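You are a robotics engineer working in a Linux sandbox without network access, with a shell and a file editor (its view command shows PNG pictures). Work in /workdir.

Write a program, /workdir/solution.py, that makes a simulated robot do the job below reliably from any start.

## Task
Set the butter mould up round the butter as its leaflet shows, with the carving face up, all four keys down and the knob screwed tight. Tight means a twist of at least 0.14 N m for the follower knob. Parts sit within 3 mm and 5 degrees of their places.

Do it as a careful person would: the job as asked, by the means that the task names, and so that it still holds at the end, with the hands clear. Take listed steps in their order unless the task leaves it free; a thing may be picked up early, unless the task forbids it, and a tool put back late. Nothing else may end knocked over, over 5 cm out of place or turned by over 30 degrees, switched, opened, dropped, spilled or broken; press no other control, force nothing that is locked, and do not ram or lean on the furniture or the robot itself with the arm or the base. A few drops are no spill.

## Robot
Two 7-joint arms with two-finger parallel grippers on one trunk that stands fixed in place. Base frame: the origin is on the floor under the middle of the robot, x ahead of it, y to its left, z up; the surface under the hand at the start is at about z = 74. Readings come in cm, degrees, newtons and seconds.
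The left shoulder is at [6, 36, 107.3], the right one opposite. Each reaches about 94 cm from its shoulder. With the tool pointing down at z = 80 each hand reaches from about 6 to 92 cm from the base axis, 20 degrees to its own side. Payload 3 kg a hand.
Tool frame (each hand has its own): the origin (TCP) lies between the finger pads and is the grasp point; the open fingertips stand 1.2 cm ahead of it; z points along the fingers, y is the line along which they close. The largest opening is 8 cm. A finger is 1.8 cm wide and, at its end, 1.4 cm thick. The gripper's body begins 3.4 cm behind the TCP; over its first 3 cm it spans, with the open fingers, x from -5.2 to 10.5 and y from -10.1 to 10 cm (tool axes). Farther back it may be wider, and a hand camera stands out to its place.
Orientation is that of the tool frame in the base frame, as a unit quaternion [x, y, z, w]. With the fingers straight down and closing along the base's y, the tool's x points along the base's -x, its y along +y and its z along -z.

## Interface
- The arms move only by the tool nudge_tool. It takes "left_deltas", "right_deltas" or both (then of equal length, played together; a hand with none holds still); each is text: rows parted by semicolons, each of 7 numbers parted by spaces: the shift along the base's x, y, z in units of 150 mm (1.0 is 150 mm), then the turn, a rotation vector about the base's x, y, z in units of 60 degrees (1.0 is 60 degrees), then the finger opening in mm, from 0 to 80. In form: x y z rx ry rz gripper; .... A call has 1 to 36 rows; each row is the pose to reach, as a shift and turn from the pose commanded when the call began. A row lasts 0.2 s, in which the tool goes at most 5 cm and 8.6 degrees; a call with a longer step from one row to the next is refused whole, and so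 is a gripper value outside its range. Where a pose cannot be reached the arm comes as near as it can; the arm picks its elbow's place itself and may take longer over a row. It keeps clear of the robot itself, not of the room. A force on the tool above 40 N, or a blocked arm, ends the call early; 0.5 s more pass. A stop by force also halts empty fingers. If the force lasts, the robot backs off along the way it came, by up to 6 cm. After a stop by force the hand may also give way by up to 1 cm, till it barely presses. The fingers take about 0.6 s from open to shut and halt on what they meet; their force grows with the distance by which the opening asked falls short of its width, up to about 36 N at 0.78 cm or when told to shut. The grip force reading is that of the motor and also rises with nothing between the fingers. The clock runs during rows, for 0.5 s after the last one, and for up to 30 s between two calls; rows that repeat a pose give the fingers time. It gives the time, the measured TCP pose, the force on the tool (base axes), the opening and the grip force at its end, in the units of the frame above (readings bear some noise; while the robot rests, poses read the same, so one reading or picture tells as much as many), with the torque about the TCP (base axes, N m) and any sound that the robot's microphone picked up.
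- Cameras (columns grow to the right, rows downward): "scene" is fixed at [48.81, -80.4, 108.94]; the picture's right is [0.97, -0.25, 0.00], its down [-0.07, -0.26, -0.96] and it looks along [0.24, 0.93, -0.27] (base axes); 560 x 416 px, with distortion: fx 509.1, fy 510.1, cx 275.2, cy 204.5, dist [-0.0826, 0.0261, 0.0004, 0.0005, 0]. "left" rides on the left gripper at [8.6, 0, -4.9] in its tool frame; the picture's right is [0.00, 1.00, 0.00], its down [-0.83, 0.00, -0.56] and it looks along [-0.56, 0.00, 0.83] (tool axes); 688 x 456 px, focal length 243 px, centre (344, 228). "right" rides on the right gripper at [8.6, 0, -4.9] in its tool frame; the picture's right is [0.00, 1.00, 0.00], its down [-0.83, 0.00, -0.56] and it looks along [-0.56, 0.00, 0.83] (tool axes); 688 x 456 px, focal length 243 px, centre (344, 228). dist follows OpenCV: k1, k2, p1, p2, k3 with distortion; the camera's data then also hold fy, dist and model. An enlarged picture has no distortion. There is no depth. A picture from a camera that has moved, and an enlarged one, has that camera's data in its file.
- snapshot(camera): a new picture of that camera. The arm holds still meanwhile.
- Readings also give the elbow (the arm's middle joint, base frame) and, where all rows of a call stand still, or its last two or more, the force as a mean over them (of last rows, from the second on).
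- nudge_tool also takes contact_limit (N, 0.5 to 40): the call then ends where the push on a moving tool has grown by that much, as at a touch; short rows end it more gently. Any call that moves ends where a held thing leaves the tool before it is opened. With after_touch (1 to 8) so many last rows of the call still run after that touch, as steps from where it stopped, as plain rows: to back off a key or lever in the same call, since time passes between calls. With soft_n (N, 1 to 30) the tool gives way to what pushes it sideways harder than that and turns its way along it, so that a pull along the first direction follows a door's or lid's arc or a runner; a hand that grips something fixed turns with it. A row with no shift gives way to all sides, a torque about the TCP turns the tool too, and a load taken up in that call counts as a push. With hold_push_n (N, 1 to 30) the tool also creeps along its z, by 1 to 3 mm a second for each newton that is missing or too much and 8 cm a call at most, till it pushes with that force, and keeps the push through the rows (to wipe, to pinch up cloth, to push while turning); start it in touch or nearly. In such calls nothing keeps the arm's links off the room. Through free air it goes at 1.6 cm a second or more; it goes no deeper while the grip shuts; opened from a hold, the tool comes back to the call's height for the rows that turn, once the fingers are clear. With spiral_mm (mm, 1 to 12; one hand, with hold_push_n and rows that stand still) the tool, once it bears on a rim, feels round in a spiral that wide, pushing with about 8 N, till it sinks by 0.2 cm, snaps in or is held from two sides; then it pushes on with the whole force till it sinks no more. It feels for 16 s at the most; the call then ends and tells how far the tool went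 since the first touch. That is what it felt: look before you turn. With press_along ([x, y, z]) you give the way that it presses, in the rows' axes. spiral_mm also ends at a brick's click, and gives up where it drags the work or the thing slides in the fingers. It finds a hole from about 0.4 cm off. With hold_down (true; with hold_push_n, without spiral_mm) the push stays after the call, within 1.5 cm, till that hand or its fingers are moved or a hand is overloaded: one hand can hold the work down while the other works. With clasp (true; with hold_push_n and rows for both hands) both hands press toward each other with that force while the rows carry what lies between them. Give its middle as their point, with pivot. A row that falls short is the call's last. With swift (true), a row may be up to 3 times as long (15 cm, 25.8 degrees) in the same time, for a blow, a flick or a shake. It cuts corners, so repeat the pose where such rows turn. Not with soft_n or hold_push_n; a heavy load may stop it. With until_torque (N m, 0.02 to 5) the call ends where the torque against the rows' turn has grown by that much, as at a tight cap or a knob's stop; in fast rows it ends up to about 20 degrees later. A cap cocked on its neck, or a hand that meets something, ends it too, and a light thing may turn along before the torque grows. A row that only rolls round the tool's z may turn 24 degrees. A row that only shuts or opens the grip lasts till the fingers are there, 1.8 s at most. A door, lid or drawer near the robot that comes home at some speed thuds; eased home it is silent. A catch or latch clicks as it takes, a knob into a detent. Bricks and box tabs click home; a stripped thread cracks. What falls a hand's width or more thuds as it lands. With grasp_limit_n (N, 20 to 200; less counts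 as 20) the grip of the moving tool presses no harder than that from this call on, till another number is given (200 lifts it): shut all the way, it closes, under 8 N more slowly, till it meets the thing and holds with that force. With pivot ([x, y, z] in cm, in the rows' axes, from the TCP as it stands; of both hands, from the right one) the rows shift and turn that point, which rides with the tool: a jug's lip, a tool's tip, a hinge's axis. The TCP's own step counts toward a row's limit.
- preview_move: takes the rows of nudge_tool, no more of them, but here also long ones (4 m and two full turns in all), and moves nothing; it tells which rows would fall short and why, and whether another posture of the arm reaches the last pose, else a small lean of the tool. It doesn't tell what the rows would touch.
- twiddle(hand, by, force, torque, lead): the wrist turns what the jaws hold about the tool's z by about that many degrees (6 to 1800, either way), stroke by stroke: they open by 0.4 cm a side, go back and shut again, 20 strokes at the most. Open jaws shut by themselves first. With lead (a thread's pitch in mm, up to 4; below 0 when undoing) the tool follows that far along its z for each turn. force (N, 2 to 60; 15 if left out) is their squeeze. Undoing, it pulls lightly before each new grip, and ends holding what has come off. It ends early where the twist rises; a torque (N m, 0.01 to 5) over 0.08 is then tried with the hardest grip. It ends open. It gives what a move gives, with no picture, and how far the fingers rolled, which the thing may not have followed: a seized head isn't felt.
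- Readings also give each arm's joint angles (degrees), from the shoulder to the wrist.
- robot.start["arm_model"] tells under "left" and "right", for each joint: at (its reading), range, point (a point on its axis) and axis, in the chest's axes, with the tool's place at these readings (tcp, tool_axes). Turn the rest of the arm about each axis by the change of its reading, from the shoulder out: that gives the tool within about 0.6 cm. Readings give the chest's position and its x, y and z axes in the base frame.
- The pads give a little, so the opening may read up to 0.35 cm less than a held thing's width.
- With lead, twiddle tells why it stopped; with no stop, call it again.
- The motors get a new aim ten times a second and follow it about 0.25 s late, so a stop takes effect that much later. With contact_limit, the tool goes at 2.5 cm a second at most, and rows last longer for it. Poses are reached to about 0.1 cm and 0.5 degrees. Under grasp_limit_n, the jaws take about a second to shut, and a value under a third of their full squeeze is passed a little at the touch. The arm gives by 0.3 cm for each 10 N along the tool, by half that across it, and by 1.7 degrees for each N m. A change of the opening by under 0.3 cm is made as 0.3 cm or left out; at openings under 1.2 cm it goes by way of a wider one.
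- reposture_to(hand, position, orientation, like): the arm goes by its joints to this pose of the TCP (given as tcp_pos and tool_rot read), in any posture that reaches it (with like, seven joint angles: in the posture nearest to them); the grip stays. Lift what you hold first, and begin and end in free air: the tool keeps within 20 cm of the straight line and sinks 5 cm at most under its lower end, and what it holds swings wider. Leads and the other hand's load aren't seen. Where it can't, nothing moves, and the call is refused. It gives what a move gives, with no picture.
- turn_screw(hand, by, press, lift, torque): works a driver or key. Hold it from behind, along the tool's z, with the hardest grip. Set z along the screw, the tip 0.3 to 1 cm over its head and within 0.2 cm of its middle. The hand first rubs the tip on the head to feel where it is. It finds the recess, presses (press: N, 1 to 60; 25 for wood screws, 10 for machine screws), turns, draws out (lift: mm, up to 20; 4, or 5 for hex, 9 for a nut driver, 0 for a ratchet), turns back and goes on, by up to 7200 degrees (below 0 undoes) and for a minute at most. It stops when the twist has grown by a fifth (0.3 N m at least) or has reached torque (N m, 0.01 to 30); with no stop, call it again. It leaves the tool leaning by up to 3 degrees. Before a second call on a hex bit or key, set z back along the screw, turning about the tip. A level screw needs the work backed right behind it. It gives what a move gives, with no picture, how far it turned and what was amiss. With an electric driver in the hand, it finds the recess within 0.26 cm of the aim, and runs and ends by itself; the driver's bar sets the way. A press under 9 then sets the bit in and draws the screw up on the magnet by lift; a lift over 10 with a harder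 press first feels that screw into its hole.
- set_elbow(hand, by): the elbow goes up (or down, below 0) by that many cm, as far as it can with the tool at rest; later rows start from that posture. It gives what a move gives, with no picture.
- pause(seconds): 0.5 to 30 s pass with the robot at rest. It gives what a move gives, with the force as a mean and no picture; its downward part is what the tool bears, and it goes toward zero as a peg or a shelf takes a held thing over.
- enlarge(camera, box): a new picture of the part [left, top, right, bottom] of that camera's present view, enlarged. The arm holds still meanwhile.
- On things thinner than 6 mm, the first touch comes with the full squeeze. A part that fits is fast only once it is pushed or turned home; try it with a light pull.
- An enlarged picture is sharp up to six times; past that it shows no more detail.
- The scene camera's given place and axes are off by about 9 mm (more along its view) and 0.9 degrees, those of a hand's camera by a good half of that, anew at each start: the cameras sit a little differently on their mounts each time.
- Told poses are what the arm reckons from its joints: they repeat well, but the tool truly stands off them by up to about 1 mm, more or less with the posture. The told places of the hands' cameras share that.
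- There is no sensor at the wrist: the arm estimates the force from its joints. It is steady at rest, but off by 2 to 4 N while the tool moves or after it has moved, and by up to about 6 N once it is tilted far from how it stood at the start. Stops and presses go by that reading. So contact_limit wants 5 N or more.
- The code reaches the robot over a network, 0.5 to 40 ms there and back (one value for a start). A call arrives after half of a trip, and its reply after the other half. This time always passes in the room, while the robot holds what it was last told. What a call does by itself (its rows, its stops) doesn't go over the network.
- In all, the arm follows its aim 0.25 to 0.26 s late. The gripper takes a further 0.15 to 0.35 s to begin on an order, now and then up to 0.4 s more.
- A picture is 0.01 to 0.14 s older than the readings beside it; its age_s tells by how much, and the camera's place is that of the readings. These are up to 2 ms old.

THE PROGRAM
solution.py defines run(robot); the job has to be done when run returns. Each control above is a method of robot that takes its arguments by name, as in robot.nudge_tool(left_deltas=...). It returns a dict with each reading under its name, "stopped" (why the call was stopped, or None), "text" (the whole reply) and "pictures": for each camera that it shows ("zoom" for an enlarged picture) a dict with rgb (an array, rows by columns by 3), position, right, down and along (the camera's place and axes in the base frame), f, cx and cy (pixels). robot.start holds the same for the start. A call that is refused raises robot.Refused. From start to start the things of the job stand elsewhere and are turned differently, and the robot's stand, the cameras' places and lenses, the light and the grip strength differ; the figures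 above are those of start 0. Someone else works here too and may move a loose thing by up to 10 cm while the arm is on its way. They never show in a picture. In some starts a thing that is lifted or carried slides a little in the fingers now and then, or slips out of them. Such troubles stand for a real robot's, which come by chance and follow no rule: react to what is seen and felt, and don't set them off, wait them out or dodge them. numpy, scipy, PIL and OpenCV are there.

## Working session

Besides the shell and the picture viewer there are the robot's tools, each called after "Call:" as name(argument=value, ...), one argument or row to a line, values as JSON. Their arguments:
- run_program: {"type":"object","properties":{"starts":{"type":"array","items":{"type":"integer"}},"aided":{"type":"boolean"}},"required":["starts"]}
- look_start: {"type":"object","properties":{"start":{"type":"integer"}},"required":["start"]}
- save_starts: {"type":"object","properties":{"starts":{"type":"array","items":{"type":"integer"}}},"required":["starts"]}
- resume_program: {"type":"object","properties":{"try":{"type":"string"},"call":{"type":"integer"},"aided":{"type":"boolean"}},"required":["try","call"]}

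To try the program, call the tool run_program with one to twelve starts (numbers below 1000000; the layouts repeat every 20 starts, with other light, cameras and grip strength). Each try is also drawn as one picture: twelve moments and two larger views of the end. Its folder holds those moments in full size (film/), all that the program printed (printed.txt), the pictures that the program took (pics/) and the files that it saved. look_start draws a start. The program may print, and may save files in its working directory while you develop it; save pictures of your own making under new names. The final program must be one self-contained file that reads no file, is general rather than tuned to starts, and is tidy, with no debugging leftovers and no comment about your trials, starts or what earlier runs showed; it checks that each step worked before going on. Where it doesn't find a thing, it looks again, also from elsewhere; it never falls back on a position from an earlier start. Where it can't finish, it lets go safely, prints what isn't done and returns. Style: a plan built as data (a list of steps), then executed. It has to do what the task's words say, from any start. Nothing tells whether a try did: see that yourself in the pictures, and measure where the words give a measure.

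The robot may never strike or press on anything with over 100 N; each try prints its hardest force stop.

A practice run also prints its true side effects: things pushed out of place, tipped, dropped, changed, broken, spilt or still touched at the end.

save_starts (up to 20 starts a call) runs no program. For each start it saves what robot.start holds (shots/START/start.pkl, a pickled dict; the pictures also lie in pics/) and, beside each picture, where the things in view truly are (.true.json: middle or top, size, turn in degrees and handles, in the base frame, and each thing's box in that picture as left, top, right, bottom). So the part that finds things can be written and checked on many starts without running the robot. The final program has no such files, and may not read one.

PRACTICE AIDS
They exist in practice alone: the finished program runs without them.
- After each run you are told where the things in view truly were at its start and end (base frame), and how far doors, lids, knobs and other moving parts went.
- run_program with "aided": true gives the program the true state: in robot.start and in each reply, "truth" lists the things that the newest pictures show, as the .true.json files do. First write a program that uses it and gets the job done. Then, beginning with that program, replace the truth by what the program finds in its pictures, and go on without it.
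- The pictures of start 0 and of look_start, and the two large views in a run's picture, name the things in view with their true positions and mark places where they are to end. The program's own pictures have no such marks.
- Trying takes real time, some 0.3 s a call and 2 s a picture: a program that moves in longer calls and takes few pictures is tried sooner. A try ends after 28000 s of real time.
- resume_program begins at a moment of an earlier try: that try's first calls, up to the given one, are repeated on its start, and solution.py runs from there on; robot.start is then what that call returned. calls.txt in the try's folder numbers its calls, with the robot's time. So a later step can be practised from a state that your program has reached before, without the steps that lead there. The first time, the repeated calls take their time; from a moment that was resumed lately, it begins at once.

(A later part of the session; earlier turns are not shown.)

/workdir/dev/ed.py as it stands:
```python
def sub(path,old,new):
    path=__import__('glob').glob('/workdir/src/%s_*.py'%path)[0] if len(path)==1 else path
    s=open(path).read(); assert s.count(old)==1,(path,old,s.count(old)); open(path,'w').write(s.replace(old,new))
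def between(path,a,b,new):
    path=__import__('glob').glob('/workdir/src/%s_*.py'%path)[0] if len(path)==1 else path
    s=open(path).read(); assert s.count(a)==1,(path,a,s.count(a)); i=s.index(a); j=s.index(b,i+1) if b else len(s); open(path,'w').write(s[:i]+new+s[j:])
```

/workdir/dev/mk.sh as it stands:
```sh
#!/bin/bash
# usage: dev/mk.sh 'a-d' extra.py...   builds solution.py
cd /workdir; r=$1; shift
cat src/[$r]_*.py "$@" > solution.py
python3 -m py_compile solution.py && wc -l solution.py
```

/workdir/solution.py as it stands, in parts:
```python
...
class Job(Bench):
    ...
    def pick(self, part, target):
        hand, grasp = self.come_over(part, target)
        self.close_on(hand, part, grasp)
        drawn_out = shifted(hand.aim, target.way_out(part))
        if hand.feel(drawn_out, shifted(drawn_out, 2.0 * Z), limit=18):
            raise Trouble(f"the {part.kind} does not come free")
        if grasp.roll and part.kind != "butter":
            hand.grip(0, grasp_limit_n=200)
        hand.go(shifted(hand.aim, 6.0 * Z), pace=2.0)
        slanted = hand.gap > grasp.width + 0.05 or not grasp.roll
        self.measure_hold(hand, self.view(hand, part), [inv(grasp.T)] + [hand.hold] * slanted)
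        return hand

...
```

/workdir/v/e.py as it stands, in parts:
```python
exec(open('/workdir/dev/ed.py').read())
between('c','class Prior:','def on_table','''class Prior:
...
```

```bash
cd /workdir; cat src/b_parts.py; cat src/c_vision.py
```

```text
# ---------------------------------------------------------------- the parts
# Each has its origin in the middle of its foot and its x along the mould's length.

def sole_shape():
    solids = [box(12, 9.2, (0, 1.8)), box(6.98, 3.01, (1.8, 2.5))]
    for s in (-1, 1):
        solids += [box(12, (3.01 * s, 9.2 * s), (1.8, 2.8)), box((8.82 * s, 12 * s), 3.01, (1.8, 2.8))]
    return Shape(solids, 0.6)


def end_shape():
    solids = [Solid(np.vstack([corners(0.9, 3.0, (0.2, 7.4)), corners(0.7, 2.8, (0, 0.2))]))]
    z = (4.4, 6.2)
    for s in (-1, 1):
        solids += [box(0.9, (3.0 * s, 4.47 * s), z), box((0.42 * s, 0.9 * s), (4.47, 5.31), z),
                   box((0.42 * s, 0.9 * s), (-4.47, -5.31), z),
                   Solid(np.vstack([corners(0.9, (5.31 * s, 6.2 * s), z), corners(0.6, (6.2 * s, 6.6 * s), (4.7, 5.9))]))]
    return Shape(solids, 0.35)


def side_shape():
    z = (3.3, 5.3)
    solids = [box(10.8, 0.7, (0, z[0])), box(10.8, 0.7, (z[1], 6.4)), box(6.9, 0.7, z)]
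    solids += [box((8.9 * s, 10.8 * s), 0.7, z) for s in (-1, 1)]
    return Shape(solids, 0.5)


def key_shape():
    shaft = Solid(np.vstack([corners(0.4, 0.4, (0.25, 2.8)), corners(0.2, 0.2, (0, 0.25))]))
    return Shape([shaft, rounded_box(1.1, 0.4, (2.8, 5.6), 0.12)], 0.25)


def plate_shape():
    def leaf(stalk, tip, width):
        a, b = np.r_[stalk, 1.15], np.r_[tip, 1.15]
        aside = width * unit(np.cross(Z, b - a))
        sides = ((0, 0), (0.3, 0.9), (0.62, 0.95), (1, 0), (0.62, -0.95), (0.3, -0.9))
        return np.array([a + (b - a) * u + aside * v for u, v in sides]), Z

    marks = [leaf(0.35 * d, 2.1 * d, 0.4) for d in circle(1, 0, 8)[:, :2]]
    marks += [leaf((s * x, 0), (s * (x + 1.05), t * 1.03), 0.31)
              for x in (2.45, 3.33, 4.2, 5.08) for s in (-1, 1) for t in (-1, 1)]
    return Shape([box(6.89, 2.9, (0, 1.11))], 0.5, marks)


def butter_shape(width=5.4):
    return Shape([rounded_box(6.5, width / 2, (0, 4.2), 0.4)], 0.5)


def follower_shape():
    stud = lathe((0.3, 2.4), (0.3, 3.2), (0.2, 3.3))
    ridge_foot = corners(5.0, 1.1, (1.06, 1.06))[[0, 2, 6, 4]]
    return Shape([box(6.85, 2.9, (0, 1.05)), rounded_box(5.0, 1.1, (0.8, 2.4), 0.15), stud], 0.5, [(ridge_foot, Z)])


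def knob_shape():
    foot = lathe((1.1, 0), (1.2, 0.1), (1.2, 1.0), (1.02, 1.6))
    head = lathe((1.02, 1.6), (1.72, 2.3), (1.8, 2.5), (1.78, 3.7), (1.6, 4.05), (1.25, 4.25), (0.5, 4.4))
    return Shape([foot, head], 0.3, [(circle(0.48, 0, 12), -Z)])


def leaflet_shape():
    return Shape([Solid(np.vstack([corners(21, (0, 0.3), (0, 0.05)), corners(21, (13.4, 13.7), (26.45, 26.5))]))], 1.0)


UPRIGHT = (np.eye(3), 180)
ANY_WAY_UP = [(rot(Y, pitch) @ rot(X, roll), 360) for pitch in range(-66, 67, 22) for roll in range(0, 181, 30)] + [(rot(Y, 90), 360)]


class Kind:
    """What a sort of thing is like: its shape, the hue that sets a patch of it off, and how it may rest.

    A rest is an orientation, and the range of headings (from that one on) over which it looks different.
    """

    def __init__(self, shape, hue, contrast, patch=None, rests=(UPRIGHT,)):
        self.shape, self.hue, self.contrast, self.rests = shape, hue, contrast, rests
        self.patch = shape.corners if patch is None else patch


KINDS = {
    "sole": Kind(sole_shape(), "red", 0.08),
    "rack": Kind(Shape([box(12.5, 14.5, (0, 1.8))], 0.8), "blue", 0.3),
    "board": Kind(Shape([box(9, 14.5, (0, 1.2))], 0.8), "blue", 0.3),
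    "leaflet": Kind(leaflet_shape(), "white", 0.25, corners(21, (0, 2), (0, 4)), [(rot(Z, -130), 80)]),
    "end": Kind(end_shape(), "red", 0.15, corners(0.9, 3, (0, 7.4)), [UPRIGHT, (rot(Y, 90), 360)]),
    "side": Kind(side_shape(), "red", 0.15, rests=[UPRIGHT, (rot(X, 90), 360)]),
    "key": Kind(key_shape(), "dark brown", 0.6, corners(1.1, 0.4, (2.8, 5.6)), [UPRIGHT, (rot(X, 90), 360), (rot(Y, 82), 360)]),
    "plate": Kind(plate_shape(), "dark", 0.25, corners(6, 1, 1.15 + np.array([0, 0.01]))),
    "butter": Kind(butter_shape(), "yellow", 0.2),
    "follower": Kind(follower_shape(), "red", 0.12, corners(5, 1.1, (1.05, 2.4))),
    "knob": Kind(knob_shape(), "red", 0.15, rests=[(np.eye(3), 1), (rot(X, 85), 360), (rot(X, 180), 1)]),
}

FITTINGS = ("sole", "rack", "board", "leaflet")

# Where the parts stand in their rack, and where they belong on the sole.
RACK_SLOTS = {"end": [flat(x, -5.5, 0.8) for x in (-3, -9)],
              "side": [flat(0, y, 0.8) for y in (6.5, 12)],
              "key": [flat(x, y, 0.4) for y in (-5, 0) for x in (9.5, 3.5)]}
PLACES = {"end": [flat(x, 0, 1.8) for x in (-7.9, 7.9)],
          "plate": [flat(0, 0, 2.5)],
          "butter": [flat(0, 0, 3.7)],
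          "side": [flat(0, y, 2.8) for y in (-3.72, 3.72)],
          "key": [flat(x, y, 5.2) for x in (-7.9, 7.9) for y in (-4.89, 4.89)],
          "follower": [flat(0, 0, 7.9)],
          "knob": [flat(0, 0, 10.5)]}

# How far a part may shift and turn in its seat, along and about its own axes.
PLAY = {"end": ((0.03, 0.03, 0.01), (0.1, 1.5, 0.3)),
        "plate": ((0.07, 0.07, 0.01), (0.05, 0.05, 0.7)),
        "butter": ((0.12, 0.12, 0.02), (0.05, 0.05, 1.0)),
        "side": ((0.12, 0.06, 0.01), (1.0, 0.05, 0.3)),
        "key": ((0.1, 0.1, 0.02), (4.0, 4.0, 2.0)),
        "follower": ((0.1, 0.1, 0.04), (0.2, 0.2, 1.0)),
        "knob": ((0.12, 0.12, 0.05), (0.5, 0.5, 0.01))}


class Thing:
    def __init__(self, kind, T):
        self.kind, self.shape, self.T = kind, KINDS[kind].shape, T
        self.riders, self.seat = [], None

    def carry(self, part, seat):
        """Makes a rider of the part: one that sits in this thing, near the seat (a pose in this thing's frame)."""
        part.seat = seat
        if part not in self.riders:
            self.riders.append(part)

    def move_to(self, T):
        for rider in self.riders:
            rider.T = T @ inv(self.T) @ rider.T
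        self.T = T

    def copy_at(self, T):
        copy = Thing(self.kind, self.T)
        for rider in self.riders:
            copy.carry(Thing(rider.kind, rider.T), rider.seat)
        copy.move_to(T)
        return copy

    def shape_with_riders(self):
        return Shape([Solid(apply(inv(self.T) @ t.T, s.corners)) for t in [self] + self.riders for s in t.shape.solids], 0.8)

    @property
    def p(self):
        return self.T[:3, 3]

    @property
    def centre(self):
        return apply(self.T, self.shape.centre)


def bodies(things):
    return [(t.shape, t.T) for t in things]


# ---------------------------------------------------------------- the gripper, in its tool frame

FINGER = Shape([Solid(np.vstack([corners(0.9, (0, 1.5), (-0.7, 0.9)), corners(0.6, (0, 1.5), (0.9, 1.2))])),
                Solid(np.vstack([corners(0.9, (0.9, 1.5), (-0.8, -0.7)), corners(1.1, (1.6, 2.7), (-3.0, -2.5))])),
                box(1.1, (0.2, 2.7), (-3.5, -2.9))], 0.5)
PALM = Shape([box(2.4, 10.2, (-12, -3.4)), box((-5.2, -2.4), 1.8, (-8.8, -4.8)), lathe((5, -26), (5, -10.5))], 0.8)
CAMERA = Shape([Solid([(x, y, z) for y in (-1.5, 1.5) for x, z in ((9.6, -4.2), (11.5, -7.2), (7.2, -5.8), (3, -11))])], 0.8)


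def fingers(tool, gap):
    return [(FINGER, tool @ pose((0, s * gap / 2, 0), rot(Z, 90 - 90 * s))) for s in (1, -1)]


def gripper(tool, gap):
    return fingers(tool, gap) + [(PALM, tool), (CAMERA, tool)]


# ---------------------------------------------------------------- seeing

COARSE, FINE = (0.8, 0.5, 0.25, 0.1, 0.05), (0.3, 0.15, 0.08, 0.05)
SURE, PLAINLY_THERE = 0.68, 0.82
GAMMA = 2.2


class Mount:
    """How a hand's camera truly sits, as a correction to its told pose (in the camera's axes)."""

    def __init__(self):
        self.error, self.known = np.zeros(6), False


class View:
    """One picture of a hand's camera; the blockers are the robot's own parts that may be in it."""

    def __init__(self, picture, mount, blockers):
        axes = Rotation.from_matrix(np.array([picture[k] for k in ("right", "down", "along")]).T).as_matrix()
        self.told = pose(picture["position"], axes)
        self.f, self.middle = picture["f"], np.array([picture["cx"], picture["cy"]]) - 0.5
        self.rgb = np.asarray(picture["rgb"])[..., :3]
        self.smooth = cv2.GaussianBlur(self.rgb.astype(np.float32), (0, 0), 0.8)
        self.mount, self.blockers = mount, blockers
        self.error = np.zeros(6)

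    @property
    def T(self):
        return self.told @ moved(np.eye(4), self.mount.error + self.error)

    @property
    def eye(self):
        return self.T[:3, 3]

    def project(self, points):
        q = apply(inv(self.T), points)
        return q[..., :2] / np.maximum(q[..., 2:], 0.1) * self.f + self.middle

    def shows(self, points, others=(), margin=4):
        """Which points are in the picture and behind neither the fingers nor the other things."""
        pixels = self.project(points)
        seen = np.all((pixels > margin) & (pixels < np.array(self.rgb.shape[1::-1]) - 1 - margin), axis=1)
        for blockers, grown in ((bodies(others), 0.0), (self.blockers, 0.15)):
            for shape, T in blockers:
                seen[seen] = ~shape.hides(apply(inv(T), self.eye), apply(inv(T), points[seen]), grown)
        return seen

    def edge_points(self, thing, others=()):
        index = thing.shape.outline(apply(inv(thing.T), self.eye))
        return index[self.shows(apply(thing.T, thing.shape.points[index]), [t for t in others if t is not thing])]

    def mean_hue(self, name, points):
        """Not a number where too few of the points show."""
        u, v = self.project(points[self.shows(points)]).round().astype(int).T
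        return hue_of(self.smooth[v, u], name).mean() if len(u) > 3 else np.nan

    def across(self, points, tangents):
        """Pixels of edge points, and the unit normals of their edges in the picture."""
        pixels = self.project(points)
        along = unit(self.project(points + 0.01 * tangents) - pixels)
        return pixels, along[..., ::-1] * [-1, 1]

    def edge_strength(self, pixels, normals, reach):
        """Offsets along the normals, how much of an edge lies at each (0 to 1), and how steeply the light changes there."""
        offsets = np.arange(-reach - 1, reach + 1.01, 0.5)
        line = pixels[:, None] + offsets[:, None] * normals[:, None]
        colours = 0
        for aside in (-2.0, 0.0, 2.0):
            at = (line + aside * (normals[:, ::-1] * [1, -1])[:, None]).astype(np.float32)
            colours = colours + cv2.remap(self.smooth, at[..., 0], at[..., 1], cv2.INTER_LINEAR,
                                          borderMode=cv2.BORDER_REPLICATE) / 3
        level = cv2.blur(colours, (13, 1))[:, 1:-1] + 12
        strength = np.linalg.norm(contrast((colours[:, 2:] - colours[:, :-2]) / level), axis=-1)
        return offsets[1:-1], strength, strength * level.mean(-1) * (colours[:, 1:-1].mean(-1) + 1) ** (GAMMA - 1)


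def contrast(change):
    """Relative changes of red, green and blue as one of brightness and two of hue, which count more."""
    return change @ np.array([[0.4, 2.0, 0.0], [0.4, -2.0, -1.0], [0.2, 0.0, 1.0]], np.float32)


def match_edges(view, thing, index, tolerance):
    """For each edge point the likeliest edge of the picture: its pixel, normal and weight."""
    points = apply(thing.T, thing.shape.points[index])
    pixels, normals = view.across(points, thing.shape.tangents[index] @ thing.T[:3, :3].T)
    scale = view.f / np.linalg.norm(points - view.eye, axis=1)
    sigma = np.maximum(tolerance * scale, 1.2)
    offsets, strength, steepness = view.edge_strength(pixels, normals, min(40, np.ceil(2.5 * sigma.max())))
    before, here, after = strength[:, :-2], strength[:, 1:-1], strength[:, 2:]
    merit = (here >= before) * (here > after) * here ** 2 / (here ** 2 + 0.05 ** 2) * here ** 0.25
    merit = merit * np.exp(-0.5 * (offsets[1:-1] / sigma[:, None]) ** 2)
    k = (np.arange(len(index)), merit.argmax(1))
    a, b, c = [np.log(steepness[k[0], k[1] + i] + 1e-9) for i in range(3)]
    offset = offsets[1:-1][k[1]] + np.clip(0.25 * (a - c) / np.minimum(a - 2 * b + c, -1e-9), -1, 1)
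    weight = here[k] ** 2 / (here[k] ** 2 + 0.04 ** 2) * (merit[k] > 0.01)
    return pixels + offset[:, None] * normals, normals, weight * thing.shape.weights[index], sigma


class Prior:
    """What is known of a thing's pose before a fit: the spread of one of its points and of its turn, in the given axes."""

    def __init__(self, T, shift, turn, axes=np.eye(3), pivot=None):
        self.T = T
        lever = np.zeros((3, 3)) if pivot is None else np.radians(np.cross(np.eye(3), pivot - T[:3, 3])).T
        frame = np.block([[axes.T, axes.T @ lever], [np.zeros((3, 3)), axes.T]])
        self.information = frame.T @ np.diag(np.r_[np.broadcast_to(shift, 3), np.broadcast_to(turn, 3)] ** -2.0) @ frame


def on_table(thing, spread, slack=1.0):
    """The prior of a thing that lies flat on the table; the slack allows for a camera that is not calibrated."""
    return Prior(flat(*thing.p[:2], TABLE, yaw_of(thing.T)), (spread, spread, 0.08 * slack), (0.15 * slack, 0.15 * slack, 8 * spread))


def loosely_at(thing, shift, turn):
    """The prior of a part; the knob is round, so that no picture tells how it is turned about its axis."""
    return Prior(thing.T, shift, (turn, turn, 0.01 if thing.kind == "knob" else turn), thing.T[:3, :3])


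def seated(rider, carrier):
    seat = carrier.T @ rider.seat
    return Prior(seat, *PLAY[rider.kind], seat[:3, :3])


def fit(views, priors, others=(), tolerances=FINE, calibrate=False):
    """Moves the things (the keys of priors, with their riders) until their edges lie on those of the pictures.

    With several views each may shift by the arm's error; with calibrate the cameras' mounts are fitted too.
    Once those are known, the riders may move within their play.
    Returns for each thing and rider how many of its visible edge points were found, and their number.
    """
    carriers = {t: carrier for carrier in priors for t in [carrier] + carrier.riders}
    scene = list(carriers) + [t for t in others if t not in carriers]
    spreads = {v: np.repeat([0.04, 0.06], 3) for v in views if len(views) > 1}
    spreads.update({v.mount: np.repeat([0.5, 0.6], 3) for v in views if calibrate})
    for stage, tolerance in enumerate(tolerances):
        playing = [t for t in carriers if t not in priors and views[0].mount.known and tolerance <= 0.5]
        if stage % 2 == 0:
            visible = {(v, t): v.edge_points(t, scene) for v in views for t in carriers}
        for _ in range(2):
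            matches = [(v, t, i) + match_edges(v, t, i, tolerance) for (v, t), i in visible.items() if len(i)]
            for _ in range(3):
                support = fit_step(matches, carriers, {t: seated(t, carriers[t]) for t in playing} | priors, spreads)
    return support


def fit_step(matches, carriers, priors, spreads):
    slot = {x: slice(6 * i, 6 * i + 6) for i, x in enumerate(list(priors) + list(spreads))}
    H, g = np.zeros((6 * len(slot),) * 2), np.zeros(6 * len(slot))
    support = {t: np.zeros(2) for t in carriers}
    for view, thing, index, pixels, normals, weight, sigma in matches:
        T = view.T
        points = apply(thing.T, thing.shape.points[index])
        q = apply(inv(T), points)
        miss = np.sum((pixels - view.project(points)) * normals, 1)
        pull = np.c_[normals, -np.sum(normals * q[:, :2], 1) / q[:, 2]] * view.f / q[:, 2:]
        push = pull @ T[:3, :3].T
        J = np.zeros((len(index), len(g)))
        for x in (thing, carriers[thing]):
            if x in slot:
                J[:, slot[x]] = np.c_[push, np.radians(np.cross(points - x.p, push))]
        for x in (view, view.mount):
            if x in slot:
                J[:, slot[x]] = -np.c_[pull, np.radians(np.cross(q, pull))]
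        w = weight / (1 + (miss / (0.6 * sigma)) ** 2) ** 2 / np.maximum(sigma, 1.5) ** 2
        H += J.T @ (J * w[:, None])
        g += J.T @ (w * miss)
        support[thing] += np.sum(weight * (np.abs(miss) < 0.9 * sigma)), thing.shape.weights[index].sum()
    for thing, prior in priors.items():
        H[slot[thing], slot[thing]] += prior.information
        g[slot[thing]] += prior.information @ step_between(thing.T, prior.T)
    for x, spread in spreads.items():
        H[slot[x], slot[x]] += np.diag(spread ** -2.0)
        g[slot[x]] -= x.error / spread ** 2
    step = np.linalg.solve(H, g)
    for thing in priors:
        thing.move_to(moved(thing.T, step[slot[thing]]))
    for x in spreads:
        x.error = x.error + step[slot[x]]
    return support


def share_found(*supports):
    """The share of the visible edges that were found; too few of them count against it.

    Of several things the worst are left out, up to a third of the edges, since they may be off their places.
    """
    supports = np.array(sorted(supports, key=lambda support: support[0] / max(support[1], 1e-6)))
    hits, count = supports[np.cumsum(supports[:, 1]) >= supports[:, 1].sum() / 3].sum(0)
    return hits / max(count, 20.0)


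def hue_of(rgb, name):
    r, g, b = np.moveaxis(np.log(rgb + 4), -1, 0)
    blue = np.clip(b - r, -0.3, 0.2)
    return {"red": r - g - 0.6 * (g - b), "yellow": g - b - 1.6 * np.maximum(r - g, 0), "blue": blue,
            "dark": -g, "dark brown": -g - 2 * blue, "white": np.minimum(r, b)}[name]


def onto_level(points, eye, z):
    """Where the rays from the eye through the points meet the level z."""
    return eye + (points - eye) * ((z - eye[2]) / np.minimum(points[..., 2:] - eye[2], -0.1))


def patch_probes(kind, T, eye):
    """Points that the eye sees within the thing's coloured patch, and points just around it."""
    patch = apply(T, KINDS[kind].patch)
    ring = onto_level(patch, eye, patch[:, 2].mean())
    ring = ring[ConvexHull(ring[:, :2], qhull_options="QJ").vertices]
    ring = np.vstack([ring, ring[:1]])
    run = np.r_[0, np.cumsum(np.linalg.norm(np.diff(ring, axis=0), axis=1))]
    ring = np.array([np.interp(np.linspace(0, run[-1], 16, endpoint=False), run, c) for c in ring.T]).T
    outward = unit(np.cross(np.roll(ring, -1, 0) - np.roll(ring, 1, 0), Z))
    return ring + (ring.mean(0) - ring) * np.tile([0.3, 0.6], 8)[:, None], ring + 0.8 * outward


def hue_merit(picture, kind, T):
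    """From -1 to 1: how well the hue of a thing that lies so stands out from what is around it.

    A side and the back of the plate are coloured like the table; they only must not be blue.
    """
    inside, around = patch_probes(kind, T, picture.eye)
    if kind == "side" or kind == "plate" and tilt_of(T) > 60:
        return np.clip(-picture.mean_hue("blue", inside) / 0.3, -1, 0.85)
    hue = KINDS[kind].hue
    return np.clip((picture.mean_hue(hue, inside) - picture.mean_hue(hue, around)) / KINDS[kind].contrast, -1, 1)


class Overhead:
    """A view redrawn as a map of a part of the table, in which a shape can be slid about."""

    CELL, STRIDE, MARGIN, DIRECTIONS = 0.2, 0.4, 16.0, 12

    def __init__(self, view, middle, reach, known):
        self.view, self.eye, self.middle = view, view.eye, np.r_[middle[:2], TABLE]
        self.shifts = [np.arange(-r, r + 0.01, self.STRIDE) for r in reach]
        self.half = np.add(reach, self.MARGIN)
        xs, ys = [np.arange(-half, half, self.CELL) for half in self.half]
        grid = self.middle + xs[:, None, None] * X + ys[None, :, None] * Y
        pixels = view.project(grid).astype(np.float32)
        detail = max(0.8, 0.4 * self.CELL * view.f / size(self.middle - self.eye))
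        picture = cv2.GaussianBlur(view.rgb.astype(np.float32), (0, 0), detail)
        self.rgb = cv2.remap(picture, pixels[..., 0], pixels[..., 1], cv2.INTER_LINEAR, borderMode=cv2.BORDER_REPLICATE)
        coarse = grid[::3, ::3]
        seen = view.shows(coarse.reshape(-1, 3)).reshape(coarse.shape[:2])
        self.seen = seen.repeat(3, 0).repeat(3, 1)[:len(xs), :len(ys)]
        level = cv2.blur(self.rgb, (5, 5)) + 12
        dx, dy = [contrast(np.gradient(self.rgb, axis=k) / level) for k in (0, 1)]
        angles = np.arange(self.DIRECTIONS) * np.pi / self.DIRECTIONS
        change = np.array([np.linalg.norm(dx * float(np.cos(a)) + dy * float(np.sin(a)), axis=-1) for a in angles])
        change = np.maximum(change - 1.5 * np.roll(change, self.DIRECTIONS // 2, 0), 0)
        edges = np.array([cv2.blur(cv2.dilate(c / (c + 0.05), np.ones((3, 3))), (3, 3)) for c in change])
        self.edges = np.where(self.seen & ~self.explained(known), edges, 0.2).astype(np.float32)
        self.hues = {}

    def cells(self, points, k, shifts):
        """The map's rows (k = 0) or columns in which the points show, for each of their shifts along that axis."""
        scale = (TABLE - self.eye[2]) / np.minimum(points[:, 2:] - self.eye[2], -0.1)
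        at = self.eye[k] + (points[:, k:k + 1] + shifts - self.eye[k]) * scale - self.middle[k] + self.half[k]
        return np.clip(at / self.CELL + 0.5, 0, self.seen.shape[k] - 1).astype(int)

    def directions(self, points, tangents):
        along = onto_level(points + 0.01 * tangents, self.eye, 0) - onto_level(points, self.eye, 0)
        return np.round(np.arctan2(along[:, 0], -along[:, 1]) * self.DIRECTIONS / np.pi).astype(int) % self.DIRECTIONS

    def explained(self, known):
        """For each direction, the cells that hold an edge of a known thing."""
        taken = np.zeros((self.DIRECTIONS,) + self.seen.shape, bool)
        for thing in known:
            index = self.view.edge_points(thing, known)
            points = apply(thing.T, thing.shape.points[index])
            direction = self.directions(points, thing.shape.tangents[index] @ thing.T[:3, :3].T)
            taken[direction, self.cells(points, 0, 0)[:, 0], self.cells(points, 1, 0)[:, 0]] = True
        return maximum_filter(taken, (3, 5, 5), mode=("wrap", "nearest", "nearest"))

    def gather(self, maps, which, points):
        """The mean of the maps at the points, for every shift of the points."""
        rows, columns = [self.cells(points, k, self.shifts[k]) for k in (0, 1)]
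        return sum(maps[w][a][:, b] for w, a, b in zip(which, rows, columns)) / len(points)

    def mean_hue(self, name, points):
        if name not in self.hues:
            hue = hue_of(self.rgb, name)
            self.hues[name] = np.where(self.seen, hue, np.median(hue))
        return self.gather(self.hues, [name] * len(points), points)

    def candidates(self, model, any_way_up):
        """Yields a score and a pose for the best places of a thing like the model, as if it lay on the table."""
        shape, rests, heights = KINDS[model.kind].shape, KINDS[model.kind].rests, (0,)
        if model.riders:
            shape, rests = model.shape_with_riders(), [(rot(Z, yaw_of(model.T) - 45), 90)]
        elif any_way_up:
            rests, heights = [rest for rest in ANY_WAY_UP if abs(rest[0][2, 0]) * shape.half[0] < 5.0], (1, 7)
        for (rest, headings), height in itertools.product(rests, heights):
            poses, best, which = [], -np.inf, 0
            for yaw in np.arange(0, headings, np.clip(45 / shape.radius, 3, 15)):
                R = rot(Z, yaw) @ rest
                T = resting(shape, R, self.middle + height * Z)
                index = shape.outline(apply(inv(T), self.eye))
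                low = apply(T, shape.points[index])[:, 2] < TABLE + height + 10
                share = np.cumsum(shape.weights[index] * np.where(low, 1, 0.01))
                index = index[np.searchsorted(share, np.linspace(0, share[-1], 70, endpoint=False))]
                points = apply(T, shape.points[index])
                score = self.gather(self.edges, self.directions(points, shape.tangents[index] @ R.T), points)
                score += 0.25 * hue_merit(self, model.kind, T)
                best, which = np.maximum(score, best), np.where(score > best, len(poses), which)
                poses.append(T)
            for i, j in np.argwhere(best == maximum_filter(best, 5)):
                T = shifted(poses[which[i, j]], (self.shifts[0][i], self.shifts[1][j], 0))
                centre = apply(T, shape.centre)
                yield best[i, j] - 0.02 * any_way_up * centre[2], shifted(T, onto_level(centre, self.eye, centre[2] - height) - centre)


def raised_onto(thing, eye, others):
    """The pose of a thing on the table, moved toward the eye until it lies on whatever stands there."""
    shifts = np.arange(10, -0.1, -0.2)[:, None] * (eye - thing.centre) / (eye[2] - thing.centre[2])
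    feet = np.r_[thing.centre[:2], TABLE - 0.01] + shifts
    inside = np.any([feet[:, 2] < TABLE] + [t.shape.distance(apply(inv(t.T), feet)) < 0 for t in others], axis=0)
    return shifted(thing.T, shifts[inside.argmax()])


def settle(views, thing, others, pooled=np.mean):
    """Fits a roughly placed thing; returns how sure it is that it lies there (about 0 to 1)."""
    doubt = 0.0 if views[0].mount.known else 1.8
    prior = on_table(thing, 1.5, 1 + 5 * doubt) if thing.kind in FITTINGS else Prior(thing.T, (1.5, 1.5, 0.8), (8, 8, 15))
    share = share_found(*fit(views, {thing: prior}, others, COARSE).values())
    merits = [merit for merit in (hue_merit(v, thing.kind, thing.T) for v in views) if np.isfinite(merit)]
    hue = 1.0 if thing.riders else pooled(merits or 0.0)
    others, inner = [t for t in others if t is not thing], apply(thing.T, thing.shape.inner)
    clash = np.any([inner[:, 2] < TABLE - doubt] + [t.shape.distance(apply(inv(t.T), inner)) < 0 for t in others], axis=0)
    height = lowest(bodies([thing])) - TABLE
    unreal = max(0.0, clearance(bodies([thing]), bodies(others), height) - 1.0 - doubt, -height - 0.5 - doubt)
    return 0.75 * share + 0.25 * hue - 0.5 * max(0.0, clash.mean() - 0.3) - 0.1 * unreal


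def refine(views, thing, others):
    """Like settle, for close views, in one of which the hue has to stand out.

    Where the fit stays poor it begins again from a little aside, or with the thing turned over.
    """
    toward_eye, length = unit(views[0].eye - thing.centre), np.eye(3)[np.argmax(thing.shape.half)]
    changes = [(0 * X, np.eye(3))] + [(s * 0.8 * d, np.eye(3)) for d in (X, Y, toward_eye, 2 * toward_eye) for s in (-1, 1)]
    if thing.kind not in FITTINGS:
        changes += [(0 * X, rot(length, roll) @ rot(X, flip)) for roll in (0, 90, 30, -30, 60, -60) for flip in (0, 180)][1:]
    sureness, best = -np.inf, thing.T
    for _ in range(2):
        start = best
        for aside, turn in changes:
            if sureness < PLAINLY_THERE:
                thing.move_to(shifted(start, aside) @ pose(thing.shape.centre, turn) @ pose(-thing.shape.centre))
                sureness, best = max((sureness, best), (settle(views, thing, others, np.max), thing.T), key=lambda result: result[0])
    thing.move_to(best)
    return sureness


def search(view, model, middle, reach, others, any_way_up):
    """The likeliest things like the model within reach (along x and y) of the middle, each with how sure it is."""
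    found = Overhead(view, middle, reach, others).candidates(model, any_way_up)
    results, twins = [], [t for t in others if t.kind == model.kind]
    for _, T in sorted(found, key=lambda candidate: -candidate[0])[:4 if model.riders else 30 if any_way_up else 8]:
        thing = model.copy_at(T)
        if model.kind not in FITTINGS:
            thing.T = raised_onto(thing, view.eye, others)
        sureness = settle([view], thing, others)
        if all(size(thing.centre - t.centre) > 1 for t in twins):
            results.append((sureness, thing))
    return sorted(results, key=lambda result: -result[0])
```

Call:
run_program(
  starts=[254,274,249,247],
)

```text
start 254: the program ran to its end; ended at 1046 s after 458 calls; force stops 0; side effects: none; picture: runs/081_start254/film.png
truly, at the start (base frame, cm): mould sole middle [77.1, -4.4, 75.4], turned -88.0 degrees; mould end middle [71.2, 39.1, 78.5], turned -89.0 degrees; mould side middle [83.3, 30.3, 78.0], turned -89.0 degrees; mould end middle [71.3, 33.1, 78.5], turned -89.0 degrees; mould side middle [88.8, 30.4, 78.0], turned -89.0 degrees; mould key middle [76.8, 26.7, 77.2], turned -89.0 degrees; mould key middle [76.9, 20.7, 77.2], turned -89.0 degrees; mould key middle [71.8, 26.6, 77.2], turned -89.0 degrees; mould key middle [71.9, 20.6, 77.2], turned -89.0 degrees; carved print plate middle [78.3, -30.5, 75.8], turned -84.0 degrees; butter block middle [90.4, -32.4, 77.4], turned -41.0 degrees; mould follower middle [65.2, -26.1, 76.8], turned -10.0 degrees; follower knob middle [59.1, 20.8, 76.2], turned -133.0 degrees; mould parts board middle [78.3, -30.5, 74.6], turned -84.0 degrees; mould rack middle [76.8, 30.2, 74.9], turned -89.0 degrees
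truly, at the end (base frame, cm): mould sole middle [65.7, 0.6, 75.4], turned -87.0 degrees; mould end middle [65.3, 8.5, 79.5], turned 93.0 degrees; mould side middle [69.5, 0.7, 80.0], turned -88.0 degrees; mould end middle [66.0, -7.3, 79.5], turned 93.0 degrees; mould side middle [61.9, 0.4, 80.0], turned -88.0 degrees; mould key middle [60.4, 8.2, 82.0], turned 92.0 degrees; mould key middle [70.3, 8.7, 82.0], turned -88.0 degrees; mould key middle [61.1, -7.6, 82.0], turned 92.0 degrees; mould key middle [71.0, -7.1, 82.0], turned -87.0 degrees; butter block middle [65.7, 0.6, 79.8], turned 93.0 degrees; mould follower middle [65.7, 0.5, 83.5], turned -86.0 degrees; follower knob middle [65.7, 0.5, 86.7], turned -105.0 degrees; striped shirt middle [77.1, 54.6, 77.0], its own corners (two of the hem, then the upper outer ends) [[78.3, 51.4, 74.9], [79.0, 54.0, 74.1], [85.8, 60.4, 74.1], [67.2, 51.9, 74.2]], the middle of its top edge [75.5, 59.0, 74.2], 21% lying open; mould rack middle [77.8, 30.1, 74.9], turned -90.0 degrees; mould parts board middle [78.3, -30.5, 74.6], turned -84.0 degrees
fit part butter 0: the butter does not come free
fit part follower 0: the follower does not come free
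The mould is set up.

start 274: the program ran to its end; ended at 871 s after 400 calls; force stops 0; side effects: none; picture: runs/081_start274/film.png
truly, at the start (base frame, cm): mould sole middle [77.1, -4.4, 75.4], turned -88.0 degrees; mould end middle [71.2, 39.1, 78.5], turned -89.0 degrees; mould side middle [83.3, 30.3, 78.0], turned -89.0 degrees; mould end middle [71.3, 33.1, 78.5], turned -89.0 degrees; mould side middle [88.8, 30.3, 78.0], turned -89.0 degrees; mould key middle [76.9, 26.7, 77.2], turned -89.0 degrees; mould key middle [76.9, 20.7, 77.2], turned -89.0 degrees; mould key middle [71.9, 26.6, 77.2], turned -89.0 degrees; mould key middle [71.9, 20.6, 77.2], turned -89.0 degrees; carved print plate middle [78.3, -30.5, 75.8], turned -84.0 degrees; butter block middle [90.4, -32.4, 77.4], turned -41.0 degrees; mould follower middle [65.2, -26.1, 76.8], turned -10.0 degrees; follower knob middle [59.1, 20.8, 76.2], turned -134.0 degrees; mould parts board middle [78.3, -30.5, 74.6], turned -84.0 degrees
truly, at the end (base frame, cm): mould sole middle [65.6, 0.4, 75.4], turned -87.0 degrees; mould end middle [65.2, 8.3, 79.5], turned 92.0 degrees; mould side middle [69.4, 0.6, 80.0], turned -88.0 degrees; mould end middle [65.9, -7.5, 79.5], turned 92.0 degrees; mould side middle [61.7, 0.3, 80.0], turned -88.0 degrees; mould key middle [60.3, 8.1, 82.0], turned 92.0 degrees; mould key middle [70.2, 8.5, 82.0], turned -88.0 degrees; mould key middle [61.0, -7.7, 82.0], turned 92.0 degrees; mould key middle [70.8, -7.3, 82.0], turned -88.0 degrees; butter block middle [65.6, 0.5, 79.8], turned 93.0 degrees; mould follower middle [65.6, 0.4, 83.5], turned -86.0 degrees; follower knob middle [65.6, 0.4, 86.7], turned 179.0 degrees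; striped shirt middle [77.2, 54.6, 77.0], its own corners (two of the hem, then the upper outer ends) [[78.3, 51.4, 74.9], [79.0, 54.0, 74.1], [85.8, 60.4, 74.1], [67.2, 51.8, 74.2]], the middle of its top edge [75.5, 58.9, 74.2], 21% lying open; mould rack middle [77.9, 29.5, 74.9], turned -91.0 degrees; mould parts board middle [78.3, -30.5, 74.6], turned -84.0 degrees
The mould is set up.

start 249: the program ran to its end; ended at 861 s after 421 calls; force stops 0; side effects: none; picture: runs/081_start249/film.png
truly, at the start (base frame, cm): mould sole middle [76.8, -2.7, 75.4], turned -91.0 degrees; mould end middle [71.3, 36.7, 78.5], turned -94.0 degrees; mould side middle [82.7, 26.9, 78.0], turned -94.0 degrees; mould end middle [70.9, 30.7, 78.5], turned -94.0 degrees; mould side middle [88.1, 26.5, 78.0], turned -94.0 degrees; mould key middle [75.9, 23.8, 77.2], turned -94.0 degrees; mould key middle [75.5, 17.8, 77.2], turned -94.0 degrees; mould key middle [70.9, 24.2, 77.2], turned -94.0 degrees; mould key middle [70.5, 18.2, 77.2], turned -94.0 degrees; carved print plate middle [76.9, -34.5, 75.8], turned -102.0 degrees; butter block middle [87.7, -20.0, 77.4], turned -8.0 degrees; mould follower middle [59.1, -24.9, 76.5], turned 54.0 degrees; follower knob middle [64.7, 25.3, 77.6], turned -79.0 degrees; mould rack middle [76.2, 27.3, 74.9], turned -94.0 degrees; mould parts board middle [75.9, -26.6, 74.6], turned -92.0 degrees
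truly, at the end (base frame, cm): mould sole middle [65.4, -0.6, 75.4], turned -92.0 degrees; mould end middle [65.6, 7.3, 79.5], turned 88.0 degrees; mould side middle [69.2, -0.8, 80.0], turned -92.0 degrees; mould end middle [65.1, -8.5, 79.5], turned 88.0 degrees; mould side middle [61.6, -0.6, 80.0], turned -92.0 degrees; mould key middle [60.7, 7.4, 82.0], turned 88.0 degrees; mould key middle [70.6, 7.1, 82.0], turned -92.0 degrees; mould key middle [60.2, -8.4, 82.0], turned 88.0 degrees; mould key middle [70.0, -8.7, 82.0], turned -92.0 degrees; carved print plate middle [65.4, -0.6, 77.1], turned -92.0 degrees; butter block middle [65.4, -0.7, 79.8], turned -92.0 degrees; mould follower middle [65.4, -0.7, 83.5], turned 89.0 degrees; follower knob middle [65.4, -0.7, 86.7], turned 166.0 degrees; striped shirt middle [77.2, 54.6, 77.0], its own corners (two of the hem, then the upper outer ends) [[78.3, 51.4, 74.9], [79.0, 54.0, 74.1], [85.8, 60.4, 74.1], [67.2, 51.8, 74.2]], the middle of its top edge [75.5, 58.9, 74.2], 21% lying open; mould rack middle [76.9, 27.2, 74.9], turned -94.0 degrees; mould parts board middle [75.9, -26.6, 74.6], turned -92.0 degrees
The mould is set up.

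start 247: the program ran to its end; ended at 891 s after 414 calls; force stops 0; side effects: none; picture: runs/081_start247/film.png
truly, at the start (base frame, cm): mould sole middle [79.4, -5.7, 75.4], turned -13.0 degrees; mould end middle [70.1, 30.7, 78.5], turned -89.0 degrees; mould side middle [82.2, 21.8, 78.0], turned -89.0 degrees; mould end middle [70.2, 24.7, 78.5], turned -89.0 degrees; mould side middle [87.7, 21.9, 78.0], turned -89.0 degrees; mould key middle [75.8, 18.2, 77.2], turned -89.0 degrees; mould key middle [75.8, 12.2, 77.2], turned -89.0 degrees; mould key middle [70.8, 18.2, 77.2], turned -89.0 degrees; mould key middle [70.8, 12.2, 77.2], turned -89.0 degrees; carved print plate middle [75.0, -33.7, 75.8], turned -83.0 degrees; butter block middle [86.8, -34.4, 77.4], turned 119.0 degrees; mould follower middle [58.8, -30.3, 76.5], turned 41.0 degrees; follower knob middle [62.9, 17.1, 77.6], turned 86.0 degrees; mould parts board middle [75.9, -31.1, 74.6], turned -89.0 degrees; mould rack middle [75.7, 21.7, 74.9], turned -89.0 degrees
truly, at the end (base frame, cm): mould sole middle [61.1, -5.2, 75.4], turned -13.0 degrees; mould end middle [53.4, -3.5, 79.5], turned -13.0 degrees; mould side middle [62.0, -1.5, 80.0], turned -13.0 degrees; mould end middle [68.8, -7.0, 79.5], turned -13.0 degrees; mould side middle [60.2, -8.9, 80.0], turned -13.0 degrees; mould key middle [52.4, -8.3, 82.0], turned -13.0 degrees; mould key middle [54.6, 1.4, 82.0], turned -13.0 degrees; mould key middle [67.7, -11.8, 82.0], turned -13.0 degrees; mould key middle [69.9, -2.2, 82.0], turned -13.0 degrees; butter block middle [61.1, -5.3, 79.8], turned 167.0 degrees; mould follower middle [61.1, -5.2, 83.5], turned -12.0 degrees; follower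 knob middle [61.1, -5.2, 86.7], turned -19.0 degrees; striped shirt middle [77.1, 49.6, 77.0], its own corners (two of the hem, then the upper outer ends) [[78.3, 46.4, 74.9], [79.0, 49.0, 74.1], [85.8, 55.4, 74.1], [67.2, 46.9, 74.2]], the middle of its top edge [75.5, 54.0, 74.2], 21% lying open; mould parts board middle [75.9, -31.1, 74.6], turned -89.0 degrees
The mould is set up.
```

```bash
cd /workdir; grep -n -i -B14 -A10 "does not come free" runs/081_start254/log.txt | cut -c1-220 | head -120; grep -n closings runs/081_*/log.txt | cut -c1-330
```

```text
79-  confirm v33 True sole@[65.76  0.54 75.47]/93/t0 step[ 0.02  0.01  0.01 -0.01  0.    0.  ] sol 32/46 end 69/82  
80-  measure off[-0.1   0.03  0.4   0.1   0.02 -0.34] F[-1.   0.7 -0.1] ae[-0.01 -0.08 -0.39] 
81-  measure_hold v34 tcp[1.97 0.   1.67] lean[-0.  0. -1.] sol 32/46 end 69/82  
82-  measure off[ 0.01  0.02  0.04  0.16 -0.37  0.2 ] F[-1.2 -0.1  2.4] ae[-0.01  0.    0.1 ] 
83-  grip right 6.70 gap 6.76 N 0.0
84-  confirm v35 True sole@[65.75  0.44 75.36]/93/t0 step[-0.02 -0.1  -0.11 -0.01  0.07  0.01] sol 51/61 end 146/180 end 142/160  
85-  misfit [v35] 0.10 [ 0.01  0.09  0.02 -0.28  0.44  0.18] pla 174/180  
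86- > fit_part butter 0 call 108 t 215.0
87-  examine [v36,v37] butter@[ 90.42 -32.42  77.42]/139/t0 but 155/171  
88-  choose_pick butter@[ 90.42 -32.42  77.42]/139/t0 [right,G(p[0.4  0.   3.16] z[-0.42  0.   -0.91] y[ 0. -1.  0.] w5.4 r0 o8.0)] J[70.76 25.76 43.54 62.06] 
89-  confirm v38 True butter@[ 90.4  -32.45  77.45]/140/t0 step[-0.02 -0.03  0.02  0.08  0.12  0.09] but 230/257  
90-  confirm v39 True butter@[ 90.4  -32.43  77.44]/139/t0 step[-0.    0.01 -0.   -0.24  0.06 -0.1 ] but 233/257  
91-  closings 44N n2 5.16>5.12/6.6 5.48>5.47/0.1
92-     * right [ 90.04 -32.16  78.5 ] F [-1.5, 1.5, 1.9] gap 5.12 7.2 ['stopped in row 1 (right hand): the held thing left the tool']
93:  !! fit_part the butter does not come free
94- > recover call 129 t 250.8
95-  > inspect call 130 t 255.4
96-   examine [v40,v41] sole@[65.68  0.54 75.49]/93/t0 sol 264/329 end 301/403 end 266/365 pla 455/509  
97-   misfit [v40,v41] 0.07 [ 0.02  0.    0.06 -0.09 -0.05 -0.03] end 303/403  
98-   misfit [v40,v41] 0.08 [ 0.01  0.03  0.03  0.   -0.01  0.13] end 269/365  
99-   misfit [v40,v41] 0.05 [ 0.02  0.04  0.02 -0.13 -0.34  0.12] pla 455/509  
100- > fit_part butter 0 call 136 t 274.8
101-  measure_hold v42 tcp[ 0.5  -0.01  3.16] lean[-0.41 -0.   -0.91] but 74/84  
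102-  confirm v42 True sole@[65.74  0.58 75.45]/93/t0 step[ 0.06  0.04 -0.04  0.05  0.07  0.19] sol 31/34 end 76/108 pla 90/93  
103-  measure off[ 0.1   0.03  7.43 -0.19  0.23 -0.15] F[-1.5 -0.1 -4.1] ae[-0.01  0.08 -0.11] 
--
251-  measure off[ 0.06  0.01  3.32 -0.47  0.07 -0.38] F[-0.9 -0.4  1. ] ae[-0.07  0.02  0.04] 
252-  measure_hold v108 tcp[-0.06  0.05  5.32] lean[ 0.02  0.01 -1.  ] key 20/25  
253-  confirm v108 True sole@[65.7   0.6  75.42]/93/t0 step[0.02 0.03 0.01 0.04 0.02 0.12] sol 9/12 end 60/71 but 10/10 sid 34/38 sid 47/59 key 5/5  
254-  measure off[-0.04 -0.03 -0.04  0.04  0.06 -0.08] F[ 0.1 -0.4  4.2] ae[ 0.05 -0.07  0.13] 
255-  grip left 3.10 gap 3.10 N 0.0
256-  confirm v109 True sole@[65.7   0.61 75.42]/93/t0 step[ 0.    0.01 -0.   -0.02 -0.01 -0.09] sol 20/23 end 75/86 pla 1/1 but 26/28 sid 32/33 sid 65/80  
257-  misfit [v109] 0.04 [ 0.01 -0.03  0.01  0.09 -0.35  0.16] key 42/46  
258- > fit_part follower 0 call 344 t 638.9
259-  examine [v110,v111] follower@[ 65.26 -26.15  77.06]/170/t0 fol 323/359  
260-  choose_pick follower@[ 65.26 -26.15  77.06]/170/t0 [right,G(p[0. 0. 3.] z[ 0.  0. -1.] y[0. 1. 0.] w2.2 r0 o4.800000000000001)] J[  51.87    0.28   29.66 -160.16] 
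261-  confirm v112 True follower@[ 65.24 -26.16  77.05]/170/t0 step[-0.02 -0.01 -0.01 -0.14  0.05 -0.01] fol 460/516  
262-  confirm v113 True follower@[ 65.25 -26.17  77.04]/170/t0 step[ 0.01 -0.   -0.01  0.05  0.11  0.03] fol 452/516  
263-  grip right 0.00 gap 2.11 N 44.0
264-     * right [ 65.26 -26.14  80.38] F [0.5, 0.9, -0.6] gap 0.0 29.8 ['stopped in row 6 (right hand): the held thing left the tool']
265:  !! fit_part the follower does not come free
266- > recover call 356 t 662.0
267-  grip right 0.00 gap 0.00 N 30.1
268-  > inspect call 359 t 670.0
269-   examine [v114,v115] sole@[65.69  0.57 75.46]/93/t0 sol 204/239 end 162/209 end 157/182 pla 0/1 but 82/86 sid 226/272 sid 213/269 key 68/86 key 73/79 key 70/74 key 69/77  
270-   misfit [v114,v115] 0.14 [ 0.03  0.07  0.12  0.02 -0.3   0.19] end 166/211  
271-   misfit [v114,v115] 0.10 [ 0.03 -0.04  0.09 -0.46 -0.03  0.07] end 157/192  
272-   misfit [v114,v115] 0.03 [ 0.    0.02  0.   -0.1  -0.24  0.37] but 83/86  
273-   misfit [v114,v115] 0.04 [-0.02 -0.04  0.02 -0.06  0.27  0.03] sid 224/275  
274-   misfit [v114,v115] 0.08 [ 0.1  -0.04  0.03  0.06 -0.87 -0.  ] sid 208/269  
275-   misfit [v114,v115] 0.10 [-0.03  0.02  0.09 -0.71  0.4   0.44] key 69/86  
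runs/081_start247/log.txt:87:  closings 31N n8 5.34>5.20/3.5 5.34>5.36/2.3 5.36>5.40/0.5 5.38>5.40/0.4 5.40>5.40/0.2 5.42>5.40/0.1 5.44>5.48/0.0 5.46>5.48/0.1
runs/081_start249/log.txt:90:  closings 28N n10 5.33>5.22/3.1 5.33>5.33/1.4 5.34>5.40/2.4 5.36>5.40/0.0 5.38>5.40/0.1 5.40>5.40/0.2 5.40>5.40/0.9 5.42>5.47/0.1 5.44>5.47/0.1 5.46>5.46/0.0
runs/081_start254/log.txt:91:  closings 44N n2 5.16>5.12/6.6 5.48>5.47/0.1
runs/081_start274/log.txt:86:  closings 23N n2 5.03>5.18/4.0 5.18>5.29/2.2
```

View /workdir/runs/081_start254/film.png

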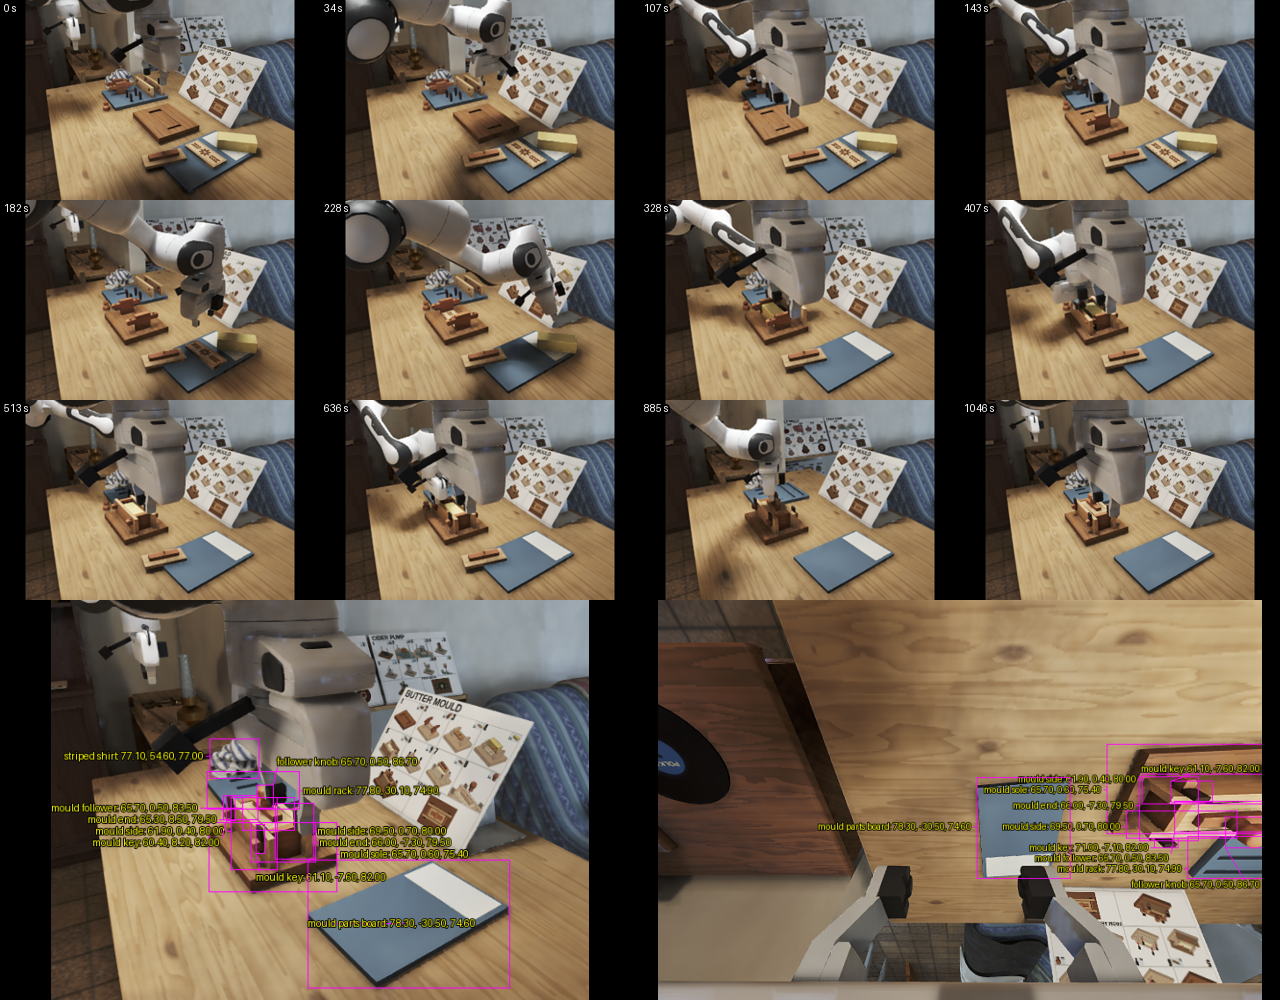

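```bash
cd /workdir; export OMP_NUM_THREADS=1 OPENBLAS_NUM_THREADS=1; cp solution.py v/sol_081.py
python3 - <<'E'
exec(open('/workdir/dev/ed.py').read())
sub('g','''f"the {part.kind} does not come free"''','''f"the {part.kind} does not come up with the hand"''')
E
dev/mk.sh a-h; grep -n -i -E "open\(|print\(|truth|debug|hook[^s]|start [0-9]|trial|pickle|import " solution.py; ls runs | sed 's/.*start//' | sort -n | uniq | awk '$1>=237' | tr '\n' ' '
python3 - <<'E'
import ast,re
s=open('/workdir/solution.py').read(); t=ast.parse(s)
names=[n.name for n in ast.walk(t) if isinstance(n,(ast.FunctionDef,ast.ClassDef))]
names+=[x.id for n in t.body if isinstance(n,ast.Assign) for tg in n.targets for x in ast.walk(tg) if isinstance(x,ast.Name)]
print('\nunused:',[n for n in set(names) if len(re.findall(r'\b%s\b'%n,s))<2])
E
```

```text
2062 solution.py
5:import collections
6:import contextlib
7:import itertools
8:import time
10:import cv2
11:import numpy as np
12:from scipy.ndimage import maximum_filter
13:from scipy.spatial import ConvexHull
14:from scipy.spatial.transform import Rotation
1748:        trials = [(guesses, still, FINE[1:], 0.075), (guesses, loose, FINE, 0.0),
1751:        for holds, spreads, tolerances, favour in trials[part.kind != "key":]:
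2058:            print(f"{words_for(step)}: {trouble}")
2062:    print("Not done: " + "; ".join(map(words_for, left)) if left else "The mould is set up.")
247 249 254 274 
unused: []
```

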